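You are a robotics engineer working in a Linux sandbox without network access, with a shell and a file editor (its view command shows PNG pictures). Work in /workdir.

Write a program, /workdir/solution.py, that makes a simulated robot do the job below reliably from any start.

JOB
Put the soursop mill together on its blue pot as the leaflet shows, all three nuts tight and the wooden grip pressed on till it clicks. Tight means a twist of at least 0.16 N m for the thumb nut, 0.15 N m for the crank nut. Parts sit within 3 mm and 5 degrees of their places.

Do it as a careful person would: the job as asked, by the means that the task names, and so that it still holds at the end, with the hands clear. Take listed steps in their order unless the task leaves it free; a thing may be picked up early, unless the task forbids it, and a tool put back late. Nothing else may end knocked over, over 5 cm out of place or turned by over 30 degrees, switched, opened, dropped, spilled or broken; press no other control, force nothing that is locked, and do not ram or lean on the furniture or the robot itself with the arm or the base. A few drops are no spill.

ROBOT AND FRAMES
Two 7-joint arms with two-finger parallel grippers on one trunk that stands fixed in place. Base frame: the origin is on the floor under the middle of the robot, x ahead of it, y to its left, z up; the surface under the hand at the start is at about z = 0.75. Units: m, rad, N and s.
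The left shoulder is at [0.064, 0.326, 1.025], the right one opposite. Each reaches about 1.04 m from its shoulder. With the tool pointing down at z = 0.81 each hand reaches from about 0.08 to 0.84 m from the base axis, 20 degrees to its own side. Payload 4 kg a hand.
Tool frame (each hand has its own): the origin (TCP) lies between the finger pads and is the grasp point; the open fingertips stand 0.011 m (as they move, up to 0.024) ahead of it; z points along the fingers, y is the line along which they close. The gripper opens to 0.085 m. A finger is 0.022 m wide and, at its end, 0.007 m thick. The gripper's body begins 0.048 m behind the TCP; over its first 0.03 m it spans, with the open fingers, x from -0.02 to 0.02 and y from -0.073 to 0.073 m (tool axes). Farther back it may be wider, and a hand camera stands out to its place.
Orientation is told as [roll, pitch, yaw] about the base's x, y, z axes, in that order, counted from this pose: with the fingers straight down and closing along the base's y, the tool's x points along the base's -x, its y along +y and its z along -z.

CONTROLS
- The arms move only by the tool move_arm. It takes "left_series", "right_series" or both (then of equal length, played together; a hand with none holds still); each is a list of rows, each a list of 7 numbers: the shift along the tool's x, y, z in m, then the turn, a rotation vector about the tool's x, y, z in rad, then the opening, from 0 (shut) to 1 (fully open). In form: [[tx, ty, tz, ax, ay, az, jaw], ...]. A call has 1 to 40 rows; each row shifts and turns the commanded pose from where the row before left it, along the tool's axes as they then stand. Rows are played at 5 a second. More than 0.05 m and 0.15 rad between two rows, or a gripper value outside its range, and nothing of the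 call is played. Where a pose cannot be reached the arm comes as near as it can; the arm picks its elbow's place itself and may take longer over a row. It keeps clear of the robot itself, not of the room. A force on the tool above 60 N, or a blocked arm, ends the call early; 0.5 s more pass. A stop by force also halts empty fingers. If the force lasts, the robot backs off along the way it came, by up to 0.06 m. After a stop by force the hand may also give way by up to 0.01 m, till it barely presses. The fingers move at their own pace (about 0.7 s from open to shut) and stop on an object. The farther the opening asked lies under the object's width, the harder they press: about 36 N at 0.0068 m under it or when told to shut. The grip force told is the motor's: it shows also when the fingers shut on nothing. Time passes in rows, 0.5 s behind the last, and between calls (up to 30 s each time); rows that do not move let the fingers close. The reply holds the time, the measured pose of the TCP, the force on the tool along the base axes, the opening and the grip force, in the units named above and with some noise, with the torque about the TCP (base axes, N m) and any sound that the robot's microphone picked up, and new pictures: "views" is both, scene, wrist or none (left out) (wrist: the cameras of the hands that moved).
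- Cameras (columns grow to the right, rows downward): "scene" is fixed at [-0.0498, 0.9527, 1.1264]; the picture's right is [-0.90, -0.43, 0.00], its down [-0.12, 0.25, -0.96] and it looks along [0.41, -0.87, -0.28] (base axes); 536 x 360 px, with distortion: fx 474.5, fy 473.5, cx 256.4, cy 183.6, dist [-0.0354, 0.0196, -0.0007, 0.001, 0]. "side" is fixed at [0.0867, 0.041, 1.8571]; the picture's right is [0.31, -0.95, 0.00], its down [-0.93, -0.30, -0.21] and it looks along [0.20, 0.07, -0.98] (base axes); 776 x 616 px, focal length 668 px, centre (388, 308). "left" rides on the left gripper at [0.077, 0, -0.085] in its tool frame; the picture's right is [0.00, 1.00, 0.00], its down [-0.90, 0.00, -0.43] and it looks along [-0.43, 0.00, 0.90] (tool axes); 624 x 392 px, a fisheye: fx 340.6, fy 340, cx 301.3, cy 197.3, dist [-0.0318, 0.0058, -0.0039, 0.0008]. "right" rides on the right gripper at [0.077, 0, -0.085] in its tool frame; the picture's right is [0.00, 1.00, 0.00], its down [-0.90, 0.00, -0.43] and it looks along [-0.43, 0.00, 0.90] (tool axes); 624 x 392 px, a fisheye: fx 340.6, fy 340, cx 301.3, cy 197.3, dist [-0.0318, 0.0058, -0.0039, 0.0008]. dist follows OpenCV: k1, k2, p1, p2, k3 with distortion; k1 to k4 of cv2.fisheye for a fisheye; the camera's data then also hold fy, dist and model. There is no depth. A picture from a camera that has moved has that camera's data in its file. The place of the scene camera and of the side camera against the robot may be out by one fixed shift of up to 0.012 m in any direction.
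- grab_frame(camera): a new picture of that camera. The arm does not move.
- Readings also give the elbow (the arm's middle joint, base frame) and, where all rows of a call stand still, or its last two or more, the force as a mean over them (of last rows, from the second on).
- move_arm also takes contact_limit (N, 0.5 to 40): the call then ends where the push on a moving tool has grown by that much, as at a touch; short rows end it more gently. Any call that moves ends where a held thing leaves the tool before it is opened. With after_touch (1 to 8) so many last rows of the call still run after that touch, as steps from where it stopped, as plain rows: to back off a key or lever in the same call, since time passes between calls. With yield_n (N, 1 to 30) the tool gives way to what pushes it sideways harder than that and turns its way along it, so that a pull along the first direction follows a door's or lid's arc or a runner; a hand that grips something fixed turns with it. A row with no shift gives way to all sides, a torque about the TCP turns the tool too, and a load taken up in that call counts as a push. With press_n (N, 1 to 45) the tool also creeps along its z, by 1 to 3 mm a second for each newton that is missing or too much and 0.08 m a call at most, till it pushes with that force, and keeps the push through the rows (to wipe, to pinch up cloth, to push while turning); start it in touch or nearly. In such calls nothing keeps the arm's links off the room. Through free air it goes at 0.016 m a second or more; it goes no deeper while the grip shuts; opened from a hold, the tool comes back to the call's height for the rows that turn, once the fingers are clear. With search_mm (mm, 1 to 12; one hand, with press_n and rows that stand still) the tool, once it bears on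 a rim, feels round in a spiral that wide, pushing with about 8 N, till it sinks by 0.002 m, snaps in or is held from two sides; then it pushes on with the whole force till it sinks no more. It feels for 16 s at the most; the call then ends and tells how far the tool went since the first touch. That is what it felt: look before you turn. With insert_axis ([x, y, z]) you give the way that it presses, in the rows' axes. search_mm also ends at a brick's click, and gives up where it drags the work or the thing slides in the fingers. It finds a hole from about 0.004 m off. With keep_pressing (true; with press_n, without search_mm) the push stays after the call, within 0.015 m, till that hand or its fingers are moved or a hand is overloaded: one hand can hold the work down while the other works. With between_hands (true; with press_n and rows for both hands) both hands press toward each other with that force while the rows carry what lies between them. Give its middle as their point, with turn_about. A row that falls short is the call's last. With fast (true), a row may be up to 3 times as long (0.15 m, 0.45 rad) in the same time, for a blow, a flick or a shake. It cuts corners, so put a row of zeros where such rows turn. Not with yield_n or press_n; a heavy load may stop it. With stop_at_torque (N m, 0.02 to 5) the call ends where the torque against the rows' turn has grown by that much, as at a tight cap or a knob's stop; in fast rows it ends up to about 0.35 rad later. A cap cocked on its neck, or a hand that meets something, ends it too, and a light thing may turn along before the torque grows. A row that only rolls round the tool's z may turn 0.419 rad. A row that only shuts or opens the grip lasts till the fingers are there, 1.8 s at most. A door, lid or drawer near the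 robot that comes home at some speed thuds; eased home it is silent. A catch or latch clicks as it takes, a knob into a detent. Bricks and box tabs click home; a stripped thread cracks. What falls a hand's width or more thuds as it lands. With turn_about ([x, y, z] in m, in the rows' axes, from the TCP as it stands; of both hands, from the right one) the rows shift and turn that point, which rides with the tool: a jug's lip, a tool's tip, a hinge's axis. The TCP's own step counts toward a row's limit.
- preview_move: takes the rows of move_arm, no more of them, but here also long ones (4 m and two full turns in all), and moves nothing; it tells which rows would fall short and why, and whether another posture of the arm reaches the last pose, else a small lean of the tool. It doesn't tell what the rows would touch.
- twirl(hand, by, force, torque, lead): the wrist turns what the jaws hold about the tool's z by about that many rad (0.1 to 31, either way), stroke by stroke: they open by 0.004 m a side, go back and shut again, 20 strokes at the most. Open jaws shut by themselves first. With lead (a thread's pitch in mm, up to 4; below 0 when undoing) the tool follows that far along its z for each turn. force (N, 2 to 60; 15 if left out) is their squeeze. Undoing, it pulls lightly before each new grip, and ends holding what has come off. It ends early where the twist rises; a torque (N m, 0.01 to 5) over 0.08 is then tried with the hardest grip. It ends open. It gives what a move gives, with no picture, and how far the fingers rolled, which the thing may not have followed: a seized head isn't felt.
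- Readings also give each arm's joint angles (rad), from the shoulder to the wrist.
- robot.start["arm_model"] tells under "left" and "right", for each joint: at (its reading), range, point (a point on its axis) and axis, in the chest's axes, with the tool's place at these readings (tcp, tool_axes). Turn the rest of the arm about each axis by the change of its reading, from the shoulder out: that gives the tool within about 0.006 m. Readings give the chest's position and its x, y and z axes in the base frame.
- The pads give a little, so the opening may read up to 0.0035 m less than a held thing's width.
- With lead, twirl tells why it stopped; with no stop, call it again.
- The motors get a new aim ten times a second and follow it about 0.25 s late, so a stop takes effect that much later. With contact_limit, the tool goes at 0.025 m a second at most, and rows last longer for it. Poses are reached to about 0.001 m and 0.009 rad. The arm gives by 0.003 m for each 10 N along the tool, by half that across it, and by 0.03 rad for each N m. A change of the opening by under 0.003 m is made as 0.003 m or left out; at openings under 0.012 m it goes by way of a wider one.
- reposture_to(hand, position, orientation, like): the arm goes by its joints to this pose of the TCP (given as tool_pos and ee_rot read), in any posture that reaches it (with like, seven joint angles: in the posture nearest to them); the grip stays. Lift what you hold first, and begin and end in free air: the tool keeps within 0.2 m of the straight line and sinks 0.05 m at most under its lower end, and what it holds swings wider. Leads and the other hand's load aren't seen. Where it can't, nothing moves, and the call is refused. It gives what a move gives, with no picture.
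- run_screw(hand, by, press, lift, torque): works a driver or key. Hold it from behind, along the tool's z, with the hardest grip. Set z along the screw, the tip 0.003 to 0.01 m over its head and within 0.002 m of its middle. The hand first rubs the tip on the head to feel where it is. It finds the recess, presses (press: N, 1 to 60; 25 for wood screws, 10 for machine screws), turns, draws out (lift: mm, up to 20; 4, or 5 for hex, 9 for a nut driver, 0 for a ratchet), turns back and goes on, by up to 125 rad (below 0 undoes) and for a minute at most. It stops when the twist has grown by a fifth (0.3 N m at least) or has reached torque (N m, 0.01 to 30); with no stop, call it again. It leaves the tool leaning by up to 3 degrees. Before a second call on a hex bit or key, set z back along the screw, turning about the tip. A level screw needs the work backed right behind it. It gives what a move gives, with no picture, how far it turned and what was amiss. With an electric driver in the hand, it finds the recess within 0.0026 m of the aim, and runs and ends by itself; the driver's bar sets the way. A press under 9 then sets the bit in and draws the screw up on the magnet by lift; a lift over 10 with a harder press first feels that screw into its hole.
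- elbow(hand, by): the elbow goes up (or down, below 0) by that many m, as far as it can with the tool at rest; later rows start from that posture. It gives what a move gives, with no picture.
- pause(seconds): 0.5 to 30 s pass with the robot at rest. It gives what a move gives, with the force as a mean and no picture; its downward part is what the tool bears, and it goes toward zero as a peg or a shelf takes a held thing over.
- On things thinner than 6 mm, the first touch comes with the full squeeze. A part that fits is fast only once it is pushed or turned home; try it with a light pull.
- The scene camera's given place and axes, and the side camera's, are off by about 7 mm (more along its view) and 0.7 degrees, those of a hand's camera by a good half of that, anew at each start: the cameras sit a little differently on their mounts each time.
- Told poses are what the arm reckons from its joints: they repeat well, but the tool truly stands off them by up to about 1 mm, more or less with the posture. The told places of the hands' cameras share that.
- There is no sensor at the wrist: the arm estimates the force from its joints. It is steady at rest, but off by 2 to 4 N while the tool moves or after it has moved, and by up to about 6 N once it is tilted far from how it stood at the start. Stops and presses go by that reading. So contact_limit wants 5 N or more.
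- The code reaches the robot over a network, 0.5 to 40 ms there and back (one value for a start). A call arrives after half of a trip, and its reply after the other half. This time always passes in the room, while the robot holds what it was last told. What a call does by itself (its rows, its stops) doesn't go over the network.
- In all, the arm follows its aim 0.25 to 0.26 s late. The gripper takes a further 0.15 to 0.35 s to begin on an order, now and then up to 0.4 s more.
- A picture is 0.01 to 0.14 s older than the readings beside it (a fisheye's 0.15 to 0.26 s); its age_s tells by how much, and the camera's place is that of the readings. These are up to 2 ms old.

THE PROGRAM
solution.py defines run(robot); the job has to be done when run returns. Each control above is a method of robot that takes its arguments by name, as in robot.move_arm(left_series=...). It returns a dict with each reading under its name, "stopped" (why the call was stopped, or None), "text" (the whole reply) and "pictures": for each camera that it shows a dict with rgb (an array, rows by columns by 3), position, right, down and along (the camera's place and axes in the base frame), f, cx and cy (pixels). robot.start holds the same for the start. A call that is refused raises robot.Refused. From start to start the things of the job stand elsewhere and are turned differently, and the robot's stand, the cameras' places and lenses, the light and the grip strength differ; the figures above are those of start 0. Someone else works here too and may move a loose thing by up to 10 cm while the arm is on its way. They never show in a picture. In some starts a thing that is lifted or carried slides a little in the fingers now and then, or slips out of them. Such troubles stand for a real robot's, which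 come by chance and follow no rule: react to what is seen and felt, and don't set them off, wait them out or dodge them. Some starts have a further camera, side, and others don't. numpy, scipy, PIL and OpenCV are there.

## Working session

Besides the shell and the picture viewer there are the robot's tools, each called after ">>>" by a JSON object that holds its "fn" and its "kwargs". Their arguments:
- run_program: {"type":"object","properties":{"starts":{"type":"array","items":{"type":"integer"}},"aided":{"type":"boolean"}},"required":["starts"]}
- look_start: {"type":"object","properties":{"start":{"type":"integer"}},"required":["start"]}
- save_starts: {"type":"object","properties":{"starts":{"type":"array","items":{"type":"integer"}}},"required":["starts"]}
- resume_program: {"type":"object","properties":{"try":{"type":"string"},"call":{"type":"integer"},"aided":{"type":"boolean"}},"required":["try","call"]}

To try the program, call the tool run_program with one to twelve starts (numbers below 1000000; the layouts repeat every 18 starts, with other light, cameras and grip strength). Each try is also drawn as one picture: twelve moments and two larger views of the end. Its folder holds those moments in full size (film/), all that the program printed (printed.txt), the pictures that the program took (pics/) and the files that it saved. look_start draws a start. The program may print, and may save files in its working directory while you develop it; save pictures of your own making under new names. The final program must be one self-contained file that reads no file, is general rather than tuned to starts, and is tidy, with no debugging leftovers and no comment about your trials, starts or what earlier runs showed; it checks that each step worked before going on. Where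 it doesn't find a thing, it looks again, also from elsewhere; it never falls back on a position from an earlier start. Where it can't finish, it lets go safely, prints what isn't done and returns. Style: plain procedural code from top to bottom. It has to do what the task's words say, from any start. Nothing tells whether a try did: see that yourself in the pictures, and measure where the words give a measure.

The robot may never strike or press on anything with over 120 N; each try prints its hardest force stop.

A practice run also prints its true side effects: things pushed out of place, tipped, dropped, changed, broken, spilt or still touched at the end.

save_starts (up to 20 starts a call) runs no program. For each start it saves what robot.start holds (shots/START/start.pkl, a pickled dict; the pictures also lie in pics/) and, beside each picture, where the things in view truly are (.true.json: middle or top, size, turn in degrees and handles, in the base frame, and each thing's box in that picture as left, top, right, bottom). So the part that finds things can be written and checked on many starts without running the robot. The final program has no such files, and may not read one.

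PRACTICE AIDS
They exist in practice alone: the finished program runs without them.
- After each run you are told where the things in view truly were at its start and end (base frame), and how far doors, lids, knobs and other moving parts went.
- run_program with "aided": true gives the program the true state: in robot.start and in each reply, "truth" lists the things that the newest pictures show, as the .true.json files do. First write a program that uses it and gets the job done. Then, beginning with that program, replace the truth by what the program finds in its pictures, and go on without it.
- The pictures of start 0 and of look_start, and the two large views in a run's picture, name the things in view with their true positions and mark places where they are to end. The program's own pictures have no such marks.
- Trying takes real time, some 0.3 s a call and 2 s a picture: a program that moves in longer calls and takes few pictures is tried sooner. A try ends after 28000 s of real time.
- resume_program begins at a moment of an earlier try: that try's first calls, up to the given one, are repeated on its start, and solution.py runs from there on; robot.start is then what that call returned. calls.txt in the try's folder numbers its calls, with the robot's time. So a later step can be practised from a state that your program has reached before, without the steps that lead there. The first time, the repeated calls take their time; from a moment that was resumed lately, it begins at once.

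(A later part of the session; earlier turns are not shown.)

```bash
cd /workdir; for s in 49 46 57 45; do echo "== $s"; grep STATE runs/020_start$s/log.txt | sed "s/^\[\([0-9]*\) [0-9]*s\] STATE/\1/; s/[{}':,]//g; s/the twist at the wrist rose to/STOP/; s/torque/tq/; s/ force 40//"; done
```

```text
== 49
482 start hop -104 rotor 81/t0 crank 81/t5/z903 off 0 nut-rotor 104 z917
486 by 1.5 tq 0.1 rolled 86 total 1.5  hop -104 rotor 80/t0 crank 80/t5/z903 off 0 nut-rotor 19 z917
490 by 1.5 tq 0.1 rolled 86 total 3.0  hop -104 rotor 80/t0 crank 80/t5/z903 off 0 nut-rotor 293 z916
494 by 3 tq 0.1 rolled 172 total 6.0  hop -104 rotor 80/t0 crank 80/t5/z903 off 0 nut-rotor 122 z916
498 by 12 tq 0.1 rolled 688 total 18.0  hop -104 rotor 80/t0 crank 80/t5/z903 off 0 nut-rotor 156 z914
502 by 12 tq 0.1 rolled 688 total 30.0  hop -104 rotor 79/t0 crank 80/t5/z903 off 1 nut-rotor 191 z912
506 by 2 tq 0.1 rolled 115 total 32.0  hop -104 rotor 79/t1 crank 80/t5/z903 off 1 nut-rotor 78 z912
510 by 2 tq 0.1 rolled 115 total 34.0  hop -104 rotor 78/t3 crank 80/t5/z903 off 2 nut-rotor 324 z912
514 by 0.8 tq 0.06 rolled 19 total 34.4 STOP hop -104 rotor 79/t3 crank 80/t5/z903 off 1 nut-rotor 299 z912
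518 by 0.6 tq 0.1 rolled 34 total 35.0  hop -104 rotor 79/t3 crank 80/t5/z903 off 1 nut-rotor 265 z912
522 by 0.6 tq 0.15 rolled 34 total 35.6  hop -104 rotor 79/t3 crank 80/t5/z903 off 1 nut-rotor 230 z912
526 by 0.6 tq 0.2 rolled 34 total 36.1  hop -104 rotor 80/t3 crank 80/t4/z903 off 0 nut-rotor 195 z911
530 by 0.6 tq 0.28 rolled 34 total 36.7  hop -104 rotor 80/t4 crank 80/t4/z903 off 0 nut-rotor 160 z911
534 by 0.6 tq 0.28 rolled 34 total 37.3  hop -104 rotor 80/t4 crank 80/t4/z903 off 0 nut-rotor 125 z911
539 freed hop -104 rotor 80/t3 crank 80/t3/z904 off 0 nut-rotor 125 z911
== 46
685 start hop -112 rotor 75/t0 crank 74/t2/z904 off -1 nut-rotor 271 z917
689 by 1.5 tq 0.1 rolled 86 total 1.5  hop -112 rotor 70/t0 crank 74/t2/z904 off 4 nut-rotor 190 z917
693 by 1.5 tq 0.1 rolled 86 total 3.0  hop -112 rotor 70/t0 crank 74/t2/z904 off 4 nut-rotor 105 z916
697 by 3 tq 0.1 rolled 172 total 6.0  hop -112 rotor 70/t1 crank 74/t2/z904 off 4 nut-rotor 293 z916
701 by 12 tq 0.1 rolled 688 total 18.0  hop -112 rotor 70/t0 crank 74/t2/z904 off 4 nut-rotor 326 z914
705 by 12 tq 0.1 rolled 688 total 30.0  hop -112 rotor 70/t0 crank 75/t2/z904 off 5 nut-rotor 0 z912
709 by 2 tq 0.1 rolled 115 total 32.0  hop -112 rotor 70/t0 crank 75/t2/z904 off 5 nut-rotor 245 z912
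713 by 2 tq 0.1 rolled 115 total 34.0  hop -112 rotor 70/t0 crank 75/t2/z904 off 5 nut-rotor 130 z912
717 by 0.8 tq 0.06 rolled 46 total 34.8  hop -112 rotor 70/t0 crank 75/t2/z904 off 5 nut-rotor 85 z911
721 by 0.8 tq 0.06 rolled 46 total 35.6  hop -112 rotor 69/t1 crank 75/t2/z904 off 6 nut-rotor 40 z911
725 by 0.8 tq 0.06 rolled 46 total 36.4  hop -112 rotor 68/t2 crank 75/t2/z904 off 7 nut-rotor 346 z911
729 by 0.8 tq 0.06 rolled 25 total 36.9 STOP hop -112 rotor 70/t2 crank 75/t2/z904 off 5 nut-rotor 306 z911
733 by 0.6 tq 0.1 rolled 16 total 37.2 STOP hop -112 rotor 70/t2 crank 75/t2/z904 off 5 nut-rotor 279 z911
737 by 0.6 tq 0.15 rolled 2 total 37.2 STOP hop -112 rotor 70/t2 crank 75/t2/z904 off 5 nut-rotor 270 z911
741 by 0.6 tq 0.2 rolled 1 total 37.2 STOP hop -112 rotor 70/t2 crank 75/t2/z904 off 5 nut-rotor 259 z911
745 by 0.6 tq 0.28 rolled 2 total 37.2 STOP hop -112 rotor 70/t2 crank 75/t2/z904 off 5 nut-rotor 252 z911
749 by 0.6 tq 0.28 rolled 11 total 37.4 STOP hop -112 rotor 68/t2 crank 75/t2/z904 off 7 nut-rotor 238 z911
754 freed hop -112 rotor 68/t2 crank 75/t2/z904 off 7 nut-rotor 238 z911
== 57
531 start hop -106 rotor 81/t1 crank 81/t6/z902 off 0 nut-rotor 179 z917
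535 by 1.5 tq 0.1 rolled 86 total 1.5  hop -106 rotor 77/t1 crank 77/t6/z903 off 0 nut-rotor 97 z917
539 by 1.5 tq 0.1 rolled 86 total 3.0  hop -106 rotor 77/t1 crank 77/t6/z903 off 0 nut-rotor 13 z917
543 by 3 tq 0.1 rolled 172 total 6.0  hop -106 rotor 76/t1 crank 76/t7/z902 off 0 nut-rotor 205 z916
547 by 12 tq 0.1 rolled 688 total 18.0  hop -106 rotor 73/t0 crank 76/t3/z904 off 3 nut-rotor 248 z914
551 by 12 tq 0.1 rolled 688 total 30.0  hop -106 rotor 70/t1 crank 77/t1/z904 off 7 nut-rotor 286 z912
555 by 2 tq 0.1 rolled 115 total 32.0  hop -106 rotor 69/t1 crank 76/t1/z905 off 7 nut-rotor 173 z912
559 by 2 tq 0.1 rolled 115 total 34.0  hop -106 rotor 70/t1 crank 77/t1/z905 off 7 nut-rotor 60 z912
563 by 0.8 tq 0.06 rolled 46 total 34.8  hop -106 rotor 70/t0 crank 76/t1/z905 off 6 nut-rotor 15 z912
567 by 0.8 tq 0.06 rolled 46 total 35.6  hop -106 rotor 71/t0 crank 76/t2/z904 off 5 nut-rotor 331 z911
571 by 0.8 tq 0.06 rolled 46 total 36.4  hop -106 rotor 70/t0 crank 76/t1/z905 off 6 nut-rotor 287 z911
575 by 0.8 tq 0.06 rolled 46 total 37.2  hop -106 rotor 70/t0 crank 76/t1/z905 off 6 nut-rotor 242 z911
579 by 0.8 tq 0.06 rolled 46 total 38.0  hop -106 rotor 69/t0 crank 76/t0/z905 off 7 nut-rotor 198 z911
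583 by 0.8 tq 0.06 rolled 10 total 38.2 STOP hop -106 rotor 72/t2 crank 79/t2/z904 off 7 nut-rotor 170 z911
587 by 0.6 tq 0.1 rolled 34 total 38.8  hop -106 rotor 68/t2 crank 76/t2/z904 off 8 nut-rotor 135 z911
591 by 0.6 tq 0.15 rolled 34 total 39.4  hop -106 rotor 68/t2 crank 76/t2/z904 off 8 nut-rotor 101 z911
595 by 0.6 tq 0.2 rolled 34 total 40.0  hop -106 rotor 67/t2 crank 76/t2/z904 off 9 nut-rotor 68 z911
599 by 0.6 tq 0.28 rolled 34 total 40.6  hop -106 rotor 67/t2 crank 76/t2/z904 off 9 nut-rotor 35 z911
603 by 0.6 tq 0.28 rolled 34 total 41.2  hop -106 rotor 66/t2 crank 76/t2/z904 off 10 nut-rotor 2 z911
608 freed hop -106 rotor 66/t2 crank 76/t2/z904 off 10 nut-rotor 2 z911
== 45
578 start hop 65 rotor -113/t2 crank 67/t7/z902 off 0 nut-rotor 77 z917
582 by 1.5 tq 0.1 rolled 86 total 1.5  hop 65 rotor -118/t1 crank 62/t6/z903 off 0 nut-rotor 357 z917
586 by 1.5 tq 0.1 rolled 86 total 3.0  hop 65 rotor -118/t1 crank 62/t6/z902 off 0 nut-rotor 273 z917
590 by 3 tq 0.1 rolled 172 total 6.0  hop 65 rotor -118/t1 crank 63/t5/z903 off 1 nut-rotor 104 z916
594 by 12 tq 0.1 rolled 688 total 18.0  hop 65 rotor -124/t0 crank 62/t1/z904 off 6 nut-rotor 151 z914
598 by 12 tq 0.1 rolled 688 total 30.0  hop 65 rotor -124/t2 crank 61/t3/z904 off 5 nut-rotor 190 z912
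602 by 2 tq 0.1 rolled 115 total 32.0  hop 65 rotor -124/t1 crank 61/t2/z904 off 5 nut-rotor 77 z912
606 by 2 tq 0.1 rolled 115 total 34.0  hop 65 rotor -125/t0 crank 61/t2/z904 off 6 nut-rotor 325 z912
610 by 0.8 tq 0.06 rolled 46 total 34.8  hop 65 rotor -124/t1 crank 61/t2/z904 off 5 nut-rotor 279 z912
614 by 0.8 tq 0.06 rolled 46 total 35.6  hop 65 rotor -124/t1 crank 61/t2/z904 off 5 nut-rotor 238 z911
618 by 0.8 tq 0.06 rolled 46 total 36.4  hop 65 rotor -124/t0 crank 61/t1/z904 off 5 nut-rotor 193 z911
622 by 0.8 tq 0.06 rolled 46 total 37.2  hop 65 rotor -126/t0 crank 61/t0/z905 off 7 nut-rotor 150 z911
626 by 0.8 tq 0.06 rolled 46 total 38.0  hop 65 rotor -126/t0 crank 61/t0/z905 off 7 nut-rotor 105 z911
630 by 0.8 tq 0.06 rolled 46 total 38.9  hop 65 rotor -126/t0 crank 61/t0/z905 off 7 nut-rotor 61 z911
634 by 0.8 tq 0.06 rolled 46 total 39.7  hop 65 rotor -127/t0 crank 61/t0/z905 off 8 nut-rotor 17 z911
638 by 0.8 tq 0.06 rolled 46 total 40.5  hop 65 rotor -126/t0 crank 62/t0/z904 off 8 nut-rotor 335 z911
642 by 0.8 tq 0.06 rolled 2 total 40.5 STOP hop 65 rotor -124/t2 crank 63/t2/z904 off 7 nut-rotor 317 z911
646 by 0.6 tq 0.1 rolled 34 total 41.1  hop 65 rotor -127/t1 crank 62/t1/z904 off 9 nut-rotor 287 z911
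650 by 0.6 tq 0.15 rolled 34 total 41.7  hop 65 rotor -128/t1 crank 62/t1/z904 off 10 nut-rotor 254 z911
654 by 0.6 tq 0.2 rolled 34 total 42.3  hop 65 rotor -129/t1 crank 62/t1/z904 off 11 nut-rotor 225 z911
658 by 0.6 tq 0.28 rolled 34 total 42.9  hop 66 rotor -129/t1 crank 62/t1/z904 off 11 nut-rotor 194 z911
662 by 0.6 tq 0.28 rolled 34 total 43.5  hop 66 rotor -132/t0 crank 62/t0/z904 off 14 nut-rotor 166 z911
667 freed hop 66 rotor -132/t0 crank 62/t0/z904 off 14 nut-rotor 166 z911
```

```bash
cd /workdir && ls -la src tmp runs | head -150
```

```text
runs:
total 264
drwxr-xr-x 66 agent agent 4096 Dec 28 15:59 .
drwxr-xr-x 10 agent agent 4096 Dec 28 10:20 ..
drwxr-xr-x  4 agent agent 4096 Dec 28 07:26 002_start0
drwxr-xr-x  4 agent agent 4096 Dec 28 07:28 003_start0
drwxr-xr-x  4 agent agent 4096 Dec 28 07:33 004_start0
drwxr-xr-x  4 agent agent 4096 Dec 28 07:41 005_start0
drwxr-xr-x  4 agent agent 4096 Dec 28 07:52 006_start13
drwxr-xr-x  4 agent agent 4096 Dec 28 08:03 007_start13
drwxr-xr-x  4 agent agent 4096 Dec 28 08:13 008_start13
drwxr-xr-x  4 agent agent 4096 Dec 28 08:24 009_start13
drwxr-xr-x  4 agent agent 4096 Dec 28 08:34 010_start13
drwxr-xr-x  4 agent agent 4096 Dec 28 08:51 011_start13
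drwxr-xr-x  4 agent agent 4096 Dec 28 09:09 012_start13
drwxr-xr-x  4 agent agent 4096 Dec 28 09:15 013_start18
drwxr-xr-x  4 agent agent 4096 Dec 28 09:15 013_start19
drwxr-xr-x  4 agent agent 4096 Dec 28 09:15 013_start23
drwxr-xr-x  4 agent agent 4096 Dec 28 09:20 014_start20
drwxr-xr-x  4 agent agent 4096 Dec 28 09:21 014_start21
drwxr-xr-x  4 agent agent 4096 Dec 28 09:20 014_start22
drwxr-xr-x  4 agent agent 4096 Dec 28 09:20 014_start24
drwxr-xr-x  4 agent agent 4096 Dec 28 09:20 014_start25
drwxr-xr-x  4 agent agent 4096 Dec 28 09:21 014_start26
drwxr-xr-x  4 agent agent 4096 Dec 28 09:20 014_start27
drwxr-xr-x  4 agent agent 4096 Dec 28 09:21 014_start28
drwxr-xr-x  4 agent agent 4096 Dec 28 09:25 015_start29
drwxr-xr-x  4 agent agent 4096 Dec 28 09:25 015_start30
drwxr-xr-x  4 agent agent 4096 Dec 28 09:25 015_start31
drwxr-xr-x  4 agent agent 4096 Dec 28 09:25 015_start32
drwxr-xr-x  4 agent agent 4096 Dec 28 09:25 015_start33
drwxr-xr-x  4 agent agent 4096 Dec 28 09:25 015_start34
drwxr-xr-x  4 agent agent 4096 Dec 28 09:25 015_start35
drwxr-xr-x  4 agent agent 4096 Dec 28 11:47 016_start18
drwxr-xr-x  4 agent agent 4096 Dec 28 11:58 016_start19
drwxr-xr-x  4 agent agent 4096 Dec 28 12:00 016_start21
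drwxr-xr-x  4 agent agent 4096 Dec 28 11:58 016_start22
drwxr-xr-x  4 agent agent 4096 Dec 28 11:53 016_start31
drwxr-xr-x  4 agent agent 4096 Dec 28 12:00 016_start35
drwxr-xr-x  4 agent agent 4096 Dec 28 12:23 017_start36
drwxr-xr-x  4 agent agent 4096 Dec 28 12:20 017_start37
drwxr-xr-x  4 agent agent 4096 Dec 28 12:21 017_start38
drwxr-xr-x  4 agent agent 4096 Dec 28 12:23 017_start39
drwxr-xr-x  4 agent agent 4096 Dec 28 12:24 017_start40
drwxr-xr-x  4 agent agent 4096 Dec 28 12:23 017_start41
drwxr-xr-x  4 agent agent 4096 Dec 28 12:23 017_start42
drwxr-xr-x  4 agent agent 4096 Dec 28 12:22 017_start43
drwxr-xr-x  4 agent agent 4096 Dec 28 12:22 017_start44
drwxr-xr-x  4 agent agent 4096 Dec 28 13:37 018_start36
drwxr-xr-x  4 agent agent 4096 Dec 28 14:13 018_start38
drwxr-xr-x  4 agent agent 4096 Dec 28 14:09 018_start39
drwxr-xr-x  4 agent agent 4096 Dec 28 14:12 018_start40
drwxr-xr-x  4 agent agent 4096 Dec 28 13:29 018_start41
drwxr-xr-x  4 agent agent 4096 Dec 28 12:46 018_start42
drwxr-xr-x  4 agent agent 4096 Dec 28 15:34 019_start45
drwxr-xr-x  4 agent agent 4096 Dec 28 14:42 019_start46
drwxr-xr-x  4 agent agent 4096 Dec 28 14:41 019_start47
drwxr-xr-x  4 agent agent 4096 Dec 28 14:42 019_start48
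drwxr-xr-x  4 agent agent 4096 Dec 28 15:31 019_start49
drwxr-xr-x  4 agent agent 4096 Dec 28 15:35 019_start50
drwxr-xr-x  4 agent agent 4096 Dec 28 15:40 019_start51
drwxr-xr-x  4 agent agent 4096 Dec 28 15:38 019_start52
drwxr-xr-x  4 agent agent 4096 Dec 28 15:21 019_start53
drwxr-xr-x  4 agent agent 4096 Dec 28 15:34 019_start57
drwxr-xr-x  4 agent agent 4096 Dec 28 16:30 020_start45
drwxr-xr-x  4 agent agent 4096 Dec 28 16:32 020_start46
drwxr-xr-x  4 agent agent 4096 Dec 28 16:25 020_start49
drwxr-xr-x  4 agent agent 4096 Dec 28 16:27 020_start57

src:
total 116
drwxr-xr-x  2 agent agent  4096 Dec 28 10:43 .
drwxr-xr-x 10 agent agent  4096 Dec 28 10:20 ..
-rw-r--r--  1 agent agent  2266 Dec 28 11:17 a_head.py
-rw-r--r--  1 agent agent  4840 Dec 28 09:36 b_shape.py
-rw-r--r--  1 agent agent  4252 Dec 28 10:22 c_parts.py
-rw-r--r--  1 agent agent  4222 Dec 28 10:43 d_vision.py
-rw-r--r--  1 agent agent  3308 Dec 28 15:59 e_fit.py
-rw-r--r--  1 agent agent 15508 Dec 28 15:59 f_arm.py
-rw-r--r--  1 agent agent  4245 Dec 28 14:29 g_look.py
-rw-r--r--  1 agent agent 17561 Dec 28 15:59 h_find.py
-rw-r--r--  1 agent agent 11684 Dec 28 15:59 i_grasp.py
-rw-r--r--  1 agent agent 17274 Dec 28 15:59 j_steps.py

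tmp:
total 34472
drwxr-xr-x  2 agent agent    4096 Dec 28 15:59 .
drwxr-xr-x 10 agent agent    4096 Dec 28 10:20 ..
-rw-r--r--  1 agent agent     293 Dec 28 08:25 a.py
-rw-r--r--  1 agent agent    2034 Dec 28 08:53 base.py
-rw-r--r--  1 agent agent     168 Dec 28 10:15 both.sh
-rw-r--r--  1 agent agent    2129 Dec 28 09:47 c1.py
-rw-r--r--  1 agent agent    1513 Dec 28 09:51 c2.py
-rw-r--r--  1 agent agent    1801 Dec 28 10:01 c3.py
-rw-r--r--  1 agent agent    1347 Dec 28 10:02 c4.py
-rw-r--r--  1 agent agent    1864 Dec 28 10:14 c5.py
-rw-r--r--  1 agent agent     477 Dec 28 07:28 crop.py
-rw-r--r--  1 agent agent    1459 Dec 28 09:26 data.py
-rw-r--r--  1 agent agent    7014 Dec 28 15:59 dev.py
-rw-r--r--  1 agent agent    5800 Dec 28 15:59 e1.py
-rw-r--r--  1 agent agent     478 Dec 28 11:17 ed.py
-rw-r--r--  1 agent agent    8747 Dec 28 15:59 extra.py
-rw-r--r--  1 agent agent    1530 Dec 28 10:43 fits.py
-rw-r--r--  1 agent agent     940 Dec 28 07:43 g1.py
-rw-r--r--  1 agent agent     944 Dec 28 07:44 g2.py
-rw-r--r--  1 agent agent    1071 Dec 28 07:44 g3.py
-rw-r--r--  1 agent agent    1564 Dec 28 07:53 g4.py
-rw-r--r--  1 agent agent    3770 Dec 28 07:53 g5.py
-rw-r--r--  1 agent agent    1970 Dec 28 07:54 g6.py
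-rw-r--r--  1 agent agent    2122 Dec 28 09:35 g7.py
-rw-r--r--  1 agent agent    3652 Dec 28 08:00 geo.py
-rw-r--r--  1 agent agent    2235 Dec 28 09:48 gt18.pkl
-rw-r--r--  1 agent agent    2235 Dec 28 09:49 gt19.pkl
-rw-r--r--  1 agent agent    2235 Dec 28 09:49 gt20.pkl
-rw-r--r--  1 agent agent    2235 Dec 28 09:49 gt21.pkl
-rw-r--r--  1 agent agent    2235 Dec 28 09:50 gt22.pkl
-rw-r--r--  1 agent agent    2235 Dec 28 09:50 gt23.pkl
-rw-r--r--  1 agent agent    2235 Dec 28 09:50 gt24.pkl
-rw-r--r--  1 agent agent    2047 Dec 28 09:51 gt25.pkl
-rw-r--r--  1 agent agent    2235 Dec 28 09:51 gt26.pkl
-rw-r--r--  1 agent agent    2235 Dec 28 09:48 gt27.pkl
-rw-r--r--  1 agent agent    2235 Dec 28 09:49 gt28.pkl
-rw-r--r--  1 agent agent    2235 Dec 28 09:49 gt29.pkl
-rw-r--r--  1 agent agent    2235 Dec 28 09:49 gt30.pkl
-rw-r--r--  1 agent agent    2235 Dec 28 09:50 gt31.pkl
-rw-r--r--  1 agent agent    2235 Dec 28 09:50 gt32.pkl
-rw-r--r--  1 agent agent    2235 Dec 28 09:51 gt33.pkl
-rw-r--r--  1 agent agent    2235 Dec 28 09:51 gt34.pkl
-rw-r--r--  1 agent agent    2235 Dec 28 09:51 gt35.pkl
-rw-r--r--  1 agent agent     493 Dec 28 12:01 lg.sh
-rw-r--r--  1 agent agent     714 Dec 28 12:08 lint.py
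-rw-r--r--  1 agent agent 2999971 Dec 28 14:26 m.png
-rw-r--r--  1 agent agent 2425035 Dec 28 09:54 m2.png
-rw-r--r--  1 agent agent 1470546 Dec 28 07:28 m3.png
-rw-r--r--  1 agent agent 1477045 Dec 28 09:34 m_crank.png
-rw-r--r--  1 agent agent 1353256 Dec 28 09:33 m_rotor.png
-rw-r--r--  1 agent agent 1989009 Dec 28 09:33 m_sieve.png
-rw-r--r--  1 agent agent     759 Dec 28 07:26 mont.py
-rw-r--r--  1 agent agent     457 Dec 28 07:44 mounts0.pkl
-rw-r--r--  1 agent agent     457 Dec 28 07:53 mounts13.pkl
-rw-r--r--  1 agent agent     688 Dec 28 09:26 o1.py
-rw-r--r--  1 agent agent    1040 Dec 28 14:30 o_a.txt
-rw-r--r--  1 agent agent    1050 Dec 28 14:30 o_b.txt
-rw-r--r--  1 agent agent    2350 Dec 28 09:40 o_c.txt
-rw-r--r--  1 agent agent     765 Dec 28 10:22 p1.py
-rw-r--r--  1 agent agent     760 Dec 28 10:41 p2.py
-rw-r--r--  1 agent agent     621 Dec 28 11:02 p3.py
-rw-r--r--  1 agent agent    2208 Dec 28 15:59 p4.py
-rw-r--r--  1 agent agent    1913 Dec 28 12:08 p5.py
-rw-r--r--  1 agent agent     421 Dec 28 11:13 p6.py
```

```bash
cd /workdir && cat src/j_steps*
```

```text
# ---------------------------------------------------------------- the steps of the leaflet

SNUG, TIGHT = 0.1, 0.28
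FASTENED = ("first thumb nut", "second thumb nut", "crank nut", "grip")
THREAD = 0.0055  # how far over its seat a nut comes to rest on the start of its thread


def handy_direction():
    """The way for the crank to point in which the left hand holds it best."""
    return azimuth(S.places["pot"][:3, 3] - shoulder("left")) + np.radians(110)


def seat_of(name):
    """The pose at which the part is to sit, going by what is known of the mill."""
    _, parent, offset = SEATS[name]
    yaw = handy_direction() if name in ("hopper", "rotor") else azimuth(S.places[parent][:3, 0])
    return pose(apply(S.places[parent], np.array(offset) * MM), UP * (yaw - 0.09 * (name == "hopper")))


def hand_for(name):
    """The hand on whose side the part is laid out, unless its seat is too far for that one."""
    hand, seat = SEATS[name][0], seat_of(name)[:3, 3]
    own, others = (np.hypot(*(seat - shoulder(h))[:2]) for h in (hand, other(hand)))
    return other(hand) if "thumb nut" in name and own > max(others, 0.66) else hand


def ways_to_sit(name, seat):
    """(cost, pose)s: the seat, turned in each way that comes to the same. The crank is to point at the left hand."""
    count = 2 if name in ("hopper", "rotor", "bar", "crank") else 24
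    ways = [spun(seat, angle) for angle in np.arange(count) * 2 * np.pi / count]
    return [(0.0, T) for T in ways if name != "crank" or T[:3, 0] @ heading(handy_direction()) > 0]


def rise_for(name, seat):
    """How high over its seat the part is clear of the mill."""
    points = obstacles(name)
    beneath = np.linalg.norm(points[:, :2] - seat[:2, 3], axis=1) < max(PARTS[name].radius + 0.02, 0.085 * (seat[2, 3] < 0.86))
    return points[beneath, 2].max() - seat[2, 3] + 0.02


def screens(*left_out):
    return [(PARTS[name], S.places[name]) for name in S.mounted if name not in left_out]


def move_mill(change):
    for name in ["pot"] + S.mounted:
        S.places[name] = change @ S.places[name]


def follow_mill(views):
    """Measure where the mill stands now; returns whether the views show it near its known place."""
    base, sight = ("hopper", "hopper") if S.mounted else ("pot", "rim")
    T = fit(sight, S.places[base], views, [0.005, 0.005, 0.0002, 0.001, 0.001, 0.01], (12, 10, 8, 6, 5, 4, 3, 2, 1.5, 1),
            screens(base))
    if match(sight, T, views, screens(base)) < 0.22:
        return False
    move_mill(T @ inv(S.places[base]))
    if S.mounted:
        base, sight = ("bar", "bar") if "bar" in S.mounted else ("hopper", "ears")
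        T = fit(sight, best_spin(sight, S.places[base], views, screens(base)), views, [0.0002] * 5 + [0.03], screens=screens(base))
        change = turned(np.eye(4), UP * turn_of(T @ inv(S.places[base]))[2], S.places["hopper"][:3, 3])
        move_mill(change)
    return True


def find_mill(hand):
    """Look for the mill from high above, after it has been moved."""
    base = "hopper" if S.mounted else "pot"
    old = S.places[base]
    views = look_at(hand, old[:3, 3], [(yaw, 0.3) for yaw in (2.2, np.pi, 4.1)], 0.36)
    if not views:
        raise Trouble("the mill cannot be seen")
    starts = [T for x in (-0.08, 0, 0.08) for y in (-0.08, 0, 0.08)
              for T in best_shifted(PARTS[base], [shifted(spun(old, a), [x, y, 0]) for a in np.radians(range(-40, 41, 8))],
                                    views, 0.006, 0.042, [0], 1)]
    T = max((fit(base, T, views, [0.01, 0.01, 1e-4, 1e-4, 1e-4, 0.1], (6, 4, 3, 2, 1.5, 1)) for T in starts),
            key=lambda T: match(base, T, views))
    if match(base, T, views) < 0.2:
        raise Trouble("the mill was not found")
    move_mill(T @ inv(old))


def view_seat(hand, name):
    """Views from three sides of where the part is to sit."""
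    for again in range(3):
        point = seat_of(name)[:3, 3]
        views = circle(hand, np.r_[point[:2], max(point[2], 0.845)], 0.2 if point[2] < 0.87 else 0.16)
        if len(views) > 1 and follow_mill(views) and np.linalg.norm(seat_of(name)[:3, 3] - point) < 0.015:
            return views
        find_mill(hand)
    raise Trouble(f"the seat of the {name} was not made out")


def measure_seat(name, views):
    """Fit the very thing that the part is to go onto; returns the seat."""
    if name == "rotor":
        S.places["sieve"] = fit("sieve", S.places["sieve"], views, [0.002, 0.002, 0.0003, 0.002, 0.002, 0.001],
                                screens=screens("sieve"))
    if name == "crank":
        S.places["rotor"] = fit("rotor", best_spin("rotor", S.places["rotor"], views, screens("rotor"), 88), views,
                                [0.001, 0.001, 0.0003, 0.01, 0.01, 0.05], screens=screens("rotor"))
    if name in ("spring", "bush", "bar", "crank"):
        S.places["rotor"] = fit("shaft", S.places["rotor"], views, [0.001, 0.001, 0.0003, 0.02, 0.02, 0.01],
                                (6, 4, 3, 2, 1.5, 1, 1), screens("rotor"), about=UP * 0.015)
    if name == "bar":
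        S.places["hopper"] = fit("ears", S.places["hopper"], views, [0.001, 0.001, 0.0003, 0.001, 0.001, 0.02], screens=screens())
    if name in ("crank nut", "grip"):
        S.places["crank"] = fit("crank", best_spin("crank", S.places["crank"], views, screens("crank"), 40), views,
                                [0.001, 0.001, 0.001, 0.02, 0.05, 0.05], (6, 4, 3, 2, 1.5, 1, 1), screens("crank"), about=(0, 0, 0))
    if "thumb nut" in name:
        return fit("stud", seat_of(name), views, [0.0015, 0.0015, 0.0002, 0.001, 0.001, 0.001], (8, 6, 4, 3, 2, 1.5, 1, 1))
    return seat_of(name)


def seen_on_seat(name, seat, views):
    """(match, pose) of the part on its seat or, if it has to be driven home, a little over that."""
    slack, hiding = [0.002, 0.002, 0.002, 0.04, 0.08 if name == "crank" else 0.04, 0.03], screens(name)
    starts = [shifted(seat, UP * up) for up in ((0, 0.005, 0.01) if name in FASTENED else (0,))]
    if name in ("hopper", "rotor", "crank", "crank nut"):
        starts = [best_spin(name, T, views, hiding, {"crank": 180, "crank nut": 30}.get(name, 90)) for T in starts]
    found = [fit(name, T, views, slack, (8, 6, 4, 3, 2, 1.5, 1, 1), hiding, about=(0, 0, 0)) for T in starts]
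    return max(((match(name, T, views, hiding), T) for T in found), key=lambda x: x[0])


def thread_on(hand, start, goal, allowed_short, lever=None):
    """Lower the held part from start to the goal. Where it catches, lift it a little and try beside that spot."""
    glide(hand, carrying(hand, start), 0.02)
    short = lower(hand, goal, 0.002 if gap(start, goal) > 0.04 else 0.0012)
    for count in range(1, 16):
        if short < allowed_short:
            return
        aside = heading(2.4 * count) * (0.5 + 0.12 * count) * MM
        twist = UP * (count % 3 - 1) * (count > 3) * 0.0008 / lever if lever else UP * 0
        share = min((short + 0.004) / (start[2, 3] - goal[2, 3]), 1.0)
        over, under = (turned(shifted(T, aside), twist, T[:3, 3])
                       for T in (shifted(goal, share * (start[:3, 3] - goal[:3, 3])), goal))
        move(hand, shifted(S.aim[hand], UP * 0.004))
        glide(hand, carrying(hand, over))
        short = lower(hand, under)
    if short >= allowed_short:
        raise Trouble(f"the {S.held[hand].name} does not go down onto its seat")


def bring(hand, name, seat):
    """Fetch the part and lower it as far as it goes by its own weight."""
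    S.mounted = [part for part in S.mounted if part != name]
    rise, ways = rise_for(name, seat), ways_to_sit(name, seat)
    fetch(hand, name, ways, rise)
    load = S.held[hand]
    goal = best_goal(hand, name, load.pose, load.width, ways, rise - 0.002)
    if goal is None:
        raise Trouble(f"the {name} cannot be brought over its seat")
    go(hand, carrying(hand, shifted(goal, UP * rise)))
    view = look(hand)
    if not inspect(hand, view):
        raise Trouble(f"the {name} has slid in the fingers")
    base, sight = ("hopper", "hopper") if S.mounted else ("pot", "rim")
    if match(sight, S.places[base], [without(view, [(name, view.tool @ load.pose)])], screens(base), 2.5) < 0.2:
        raise Trouble("the mill has been moved")
    start = shifted(goal, UP * {"hopper": 0.03, "sieve": 0.02, "rotor": 0.017, "grip": 0.022}.get(name, 0.014))
    if name in ("spring", "bush", "bar", "crank"):
        start = pose(apply(S.places["rotor"], UP * 0.105), goal[:3, :3])
    if name == "bar":
        midway = pose(apply(S.places["rotor"], UP * 0.077), goal[:3, :3])
        thread_on(hand, start, midway, 0.001)
        start = shifted(goal, UP * 0.0195)
    allowed_short = {"hopper": 0.004, "spring": 0.008, "bush": 0.008, "grip": 0.0175}.get(name, 0.003 + THREAD * ("nut" in name))
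    thread_on(hand, start, goal, allowed_short, {"bar": STUD, "crank": 0.01}.get(name))
    S.places[name] = tool(hand) @ load.pose if name in FASTENED else goal
    S.mounted.append(name)


def straddle(hand, tips, width, yaws=np.pi + np.radians([0, 45, -45, 90, -90])):
    """Set the open fingers upright round a thing of this width, with their tips down to a point."""
    prepare(hand, width + 0.014)
    for yaw in yaws:
        goal = down_at(tips + UP * reach_of_tips(width), yaw)
        high = posture(hand, shifted(goal, UP * 0.04))
        if high and follow(hand, high[1], goal) is not None:
            go(hand, shifted(goal, UP * 0.04))
            if move(hand, goal, 0.004, contact_limit=8) and gap(tool(hand), goal) > 0.002:
                raise Trouble(f"the {hand} fingers met something on the mill")
            return
    raise Trouble(f"the {hand} hand cannot reach over the mill")


def turn_crank(angle, width, height):
    """Lead the crank round by its pin or its grip, which has this width at this height."""
    crank = S.places["crank"]
    park("right")
    straddle("left", apply(crank, [PIN, 0, height]), width, azimuth(crank[:3, 0]) + np.array([np.pi, 0]))
    set_opening("left", 0)
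    start = S.aim["left"]
    play("left", [turned(start, UP * a, crank[:3, 3]) for a in np.linspace(0, angle, 4 + int(abs(angle) / 0.06))[1:]])
    for name in {"rotor", "crank", "crank nut", "grip"} & set(S.mounted):
        S.places[name] = turned(S.places[name], UP * angle, crank[:3, 3])
    let_go("left")


def hold_crank(hand):
    """Set the fingers loosely round the crank's free end, so that the rotor cannot turn."""
    prepare(hand, 0.045)
    crank, points, options = levelled(S.places["crank"]), obstacles("crank"), []
    for lean in np.radians([65, 55]):
        for spin in np.radians([0, 10, -10, 20, -20]):
            T = (crank @ pose([0.05, 0, 0.005], UP * (np.pi + spin)) @ DOWN @ pose(turn=(0, -lean, 0))
                 @ pose(-UP * reach_of_tips(0.024)))
            before = clearance(T, 0.045, points) > 0.002 and posture(hand, backed(T, 0.07))
            if before and way_is_clear(hand, [backed(T, 0.07)]) and follow(hand, before[1], T) is not None:
                options.append((before[0] + 4 * abs(spin) - 3 * lean, T))
    if not options:
        raise Trouble("the crank cannot be held")
    T = min(options, key=lambda option: option[0])[1]
    go(hand, backed(T, 0.07))
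    glide(hand, backed(T, 0.025))
    if move(hand, T, 0.004, contact_limit=8) and gap(tool(hand), T) > 0.003:
        raise Trouble("the fingers met something at the crank")
    set_opening(hand, 0.024)


def screw_down(hand, name, seat):
    """Run the nut between the fingers down its thread and tighten it."""
    height = tool(hand)[2, 3]
    lowest, snug = height - (S.places[name][2, 3] - seat[2, 3]) - 0.0005, False
    for _ in range(9):
        stroke = dict(by=1.0, force=40, torque=TIGHT) if snug else dict(by=15, torque=SNUG)
        reply = note(S.robot.twirl(hand=hand, lead=1.0, **stroke))
        lose_aim(hand)
        S.opening[hand], stopped = width_of(hand), reply["stopped"] or ""
        if "nothing" in stopped:
            S.mounted.remove(name)
            del S.places[name]
            raise Trouble(f"the {name} fell off its thread")
        height = max(height - reply["fingers rolled"] / (2 * np.pi) * MM, lowest)
        glide(hand, down_at([*tool(hand)[:2, 3], height], azimuth(-tool(hand)[:3, 0])))
        if snug and "torque asked for" in stopped:
            return S.fast.append(name)
        snug = snug or bool(stopped)
    raise Trouble(f"the {name} does not come tight")


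def tighten(hand, name, seat):
    """Tighten a nut that is held on its thread, or stands on it."""
    load, width = S.held[hand], GRASPS[name][0].width
    if load and (np.linalg.norm(load.pose[:2, 3]) > 0.0015 or tilt(load.pose) < np.pi - 0.04):
        let_go(hand)
    if not S.held[hand]:
        straddle(hand, apply(S.places[name], UP * 0.005), width)
    S.held[hand] = None
    if name == "crank nut":
        hold_crank(other(hand))
    screw_down(hand, name, seat)
    if name == "crank nut":
        let_go(other(hand), 0.016)
    let_go(hand)


def press_grip(hand, seat):
    """Press the grip onto its pin, harder and harder until it clicks: in the fingers if it is held, else with their tips."""
    if S.held[hand]:
        goal, limits = carrying(hand, shifted(seat, -UP * 0.012)), (15, 25)
    else:
        park(hand)
        hand, limits = other(hand), (20, 30, 40)
        straddle(hand, apply(S.places["grip"], UP * 0.048), 0)
        set_opening(hand, 0)
        goal = shifted(S.aim[hand], -UP * (S.places["grip"][2, 3] - seat[2, 3] + 0.04))
    S.held[hand] = None
    for limit in limits:
        if not S.clicked:
            move(hand, goal, 0.002, contact_limit=limit)
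    if S.clicked or limit == 40:
        S.fast.append("grip")
    let_go(hand)


def advance(name):
    """Look at the part's seat and do what is still lacking there; returns whether nothing was."""
    hand = hand_for(name)
    views = view_seat(hand, name)
    seat = measure_seat(name, views)
    score, T = seen_on_seat(name, seat, views)
    S.before = S.before or SimpleNamespace(score=score, views=views)
    aside, above = np.linalg.norm(T[:2, 3] - seat[:2, 3]), T[2, 3] - seat[2, 3]
    there = score > max(0.25, S.before.score + 0.1) and aside < 0.003 and tilt(T) < np.radians(12 if name == "crank" else 7)
    if there:
        S.mounted += [name] * (name not in S.mounted)
        level = name in ("hopper", "sieve", "bar")
        S.places[name] = pose([*T[:2, 3], seat[2, 3]], UP * azimuth(T[:3, 0])) if level else T
        if -0.004 < above < 0.0025 and (name in S.fast or name not in FASTENED):
            return True
    S.clicked = False
    askew = wrap(handy_direction() - azimuth(S.places["crank"][:3, 0])) if name == "crank nut" else 0
    if abs(askew) > np.radians(20):
        turn_crank(np.clip(askew, -1.2, 1.2), 0.008, 0.018)
        return False
    if not (there and name in FASTENED):
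        bring(hand, name, seat)
    if "nut" in name:
        tighten(hand, name, seat)
    elif name == "grip":
        press_grip(hand, seat)
    else:
        let_go(hand)
    return False


def line_up():
    """Look whether the crank lies along the bar, as in the leaflet, and turn it if not; returns whether it did."""
    S.places["grip"] = measure_seat("grip", view_seat("left", "grip"))
    askew = wrap(azimuth(S.places["bar"][:3, 0]) - azimuth(S.places["crank"][:3, 0]), np.pi)
    if abs(askew) < np.radians(3):
        return True
    turn_crank(askew, GRASPS["grip"][0].width, 0.025)
    return False


def withdraw():
    """Bring both hands into free air, and set down what they still hold."""
    for hand in HANDS[::-1]:
        rest()
        lose_aim(hand)
        load = S.held[hand]
        if load:
            move(hand, shifted(S.aim[hand], UP * np.clip(0.94 - (tool(hand) @ load.pose)[2, 3], 0, 0.12)), 0.01)
            set_down(hand, free_places(load.name, [hand], levelled(tool(hand) @ load.pose)))
        elif not way_is_clear(hand, [tool(hand)]):
            set_opening(hand, width_of(hand) + 0.01)
            move(hand, backed(S.aim[hand], 0.06), 0.01)


def lay_down(hand):
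    """Lower what the hand still holds onto whatever is beneath it, and let go."""
    move(hand, shifted(S.aim[hand], UP * (TABLE - tool(hand)[2, 3])), 0.004, contact_limit=6)
    let_go(hand)


def attempt(step, *arguments):
    """Do a step, after leaving behind what went wrong in the last; None if it goes wrong itself."""
    try:
        if S.troubled:
            withdraw()
        S.troubled = False
        return step(*arguments)
    except Trouble as trouble:
        print(f"Trouble: {trouble}.")
        S.troubled = True


def run(robot):
    begin(robot)
    lacking = list(SEATS)
    if any(attempt(look_round) for _ in range(2)):
        for name in ("grip", "spring"):
            any(attempt(stand_up, name) for _ in range(4))
        while lacking and any(attempt(advance, lacking[0]) for _ in range(8)):
            lacking, S.before = lacking[1:], None
    if not lacking and not any(attempt(line_up) for _ in range(4)):
        lacking.append("crank along the bar")
    for hand in HANDS:
        attempt(park, hand)
        if S.held[hand]:
            S.troubled = False
            attempt(lay_down, hand)
    print(f"Not done: {', '.join(lacking)}." if lacking else "The mill is together.")
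```

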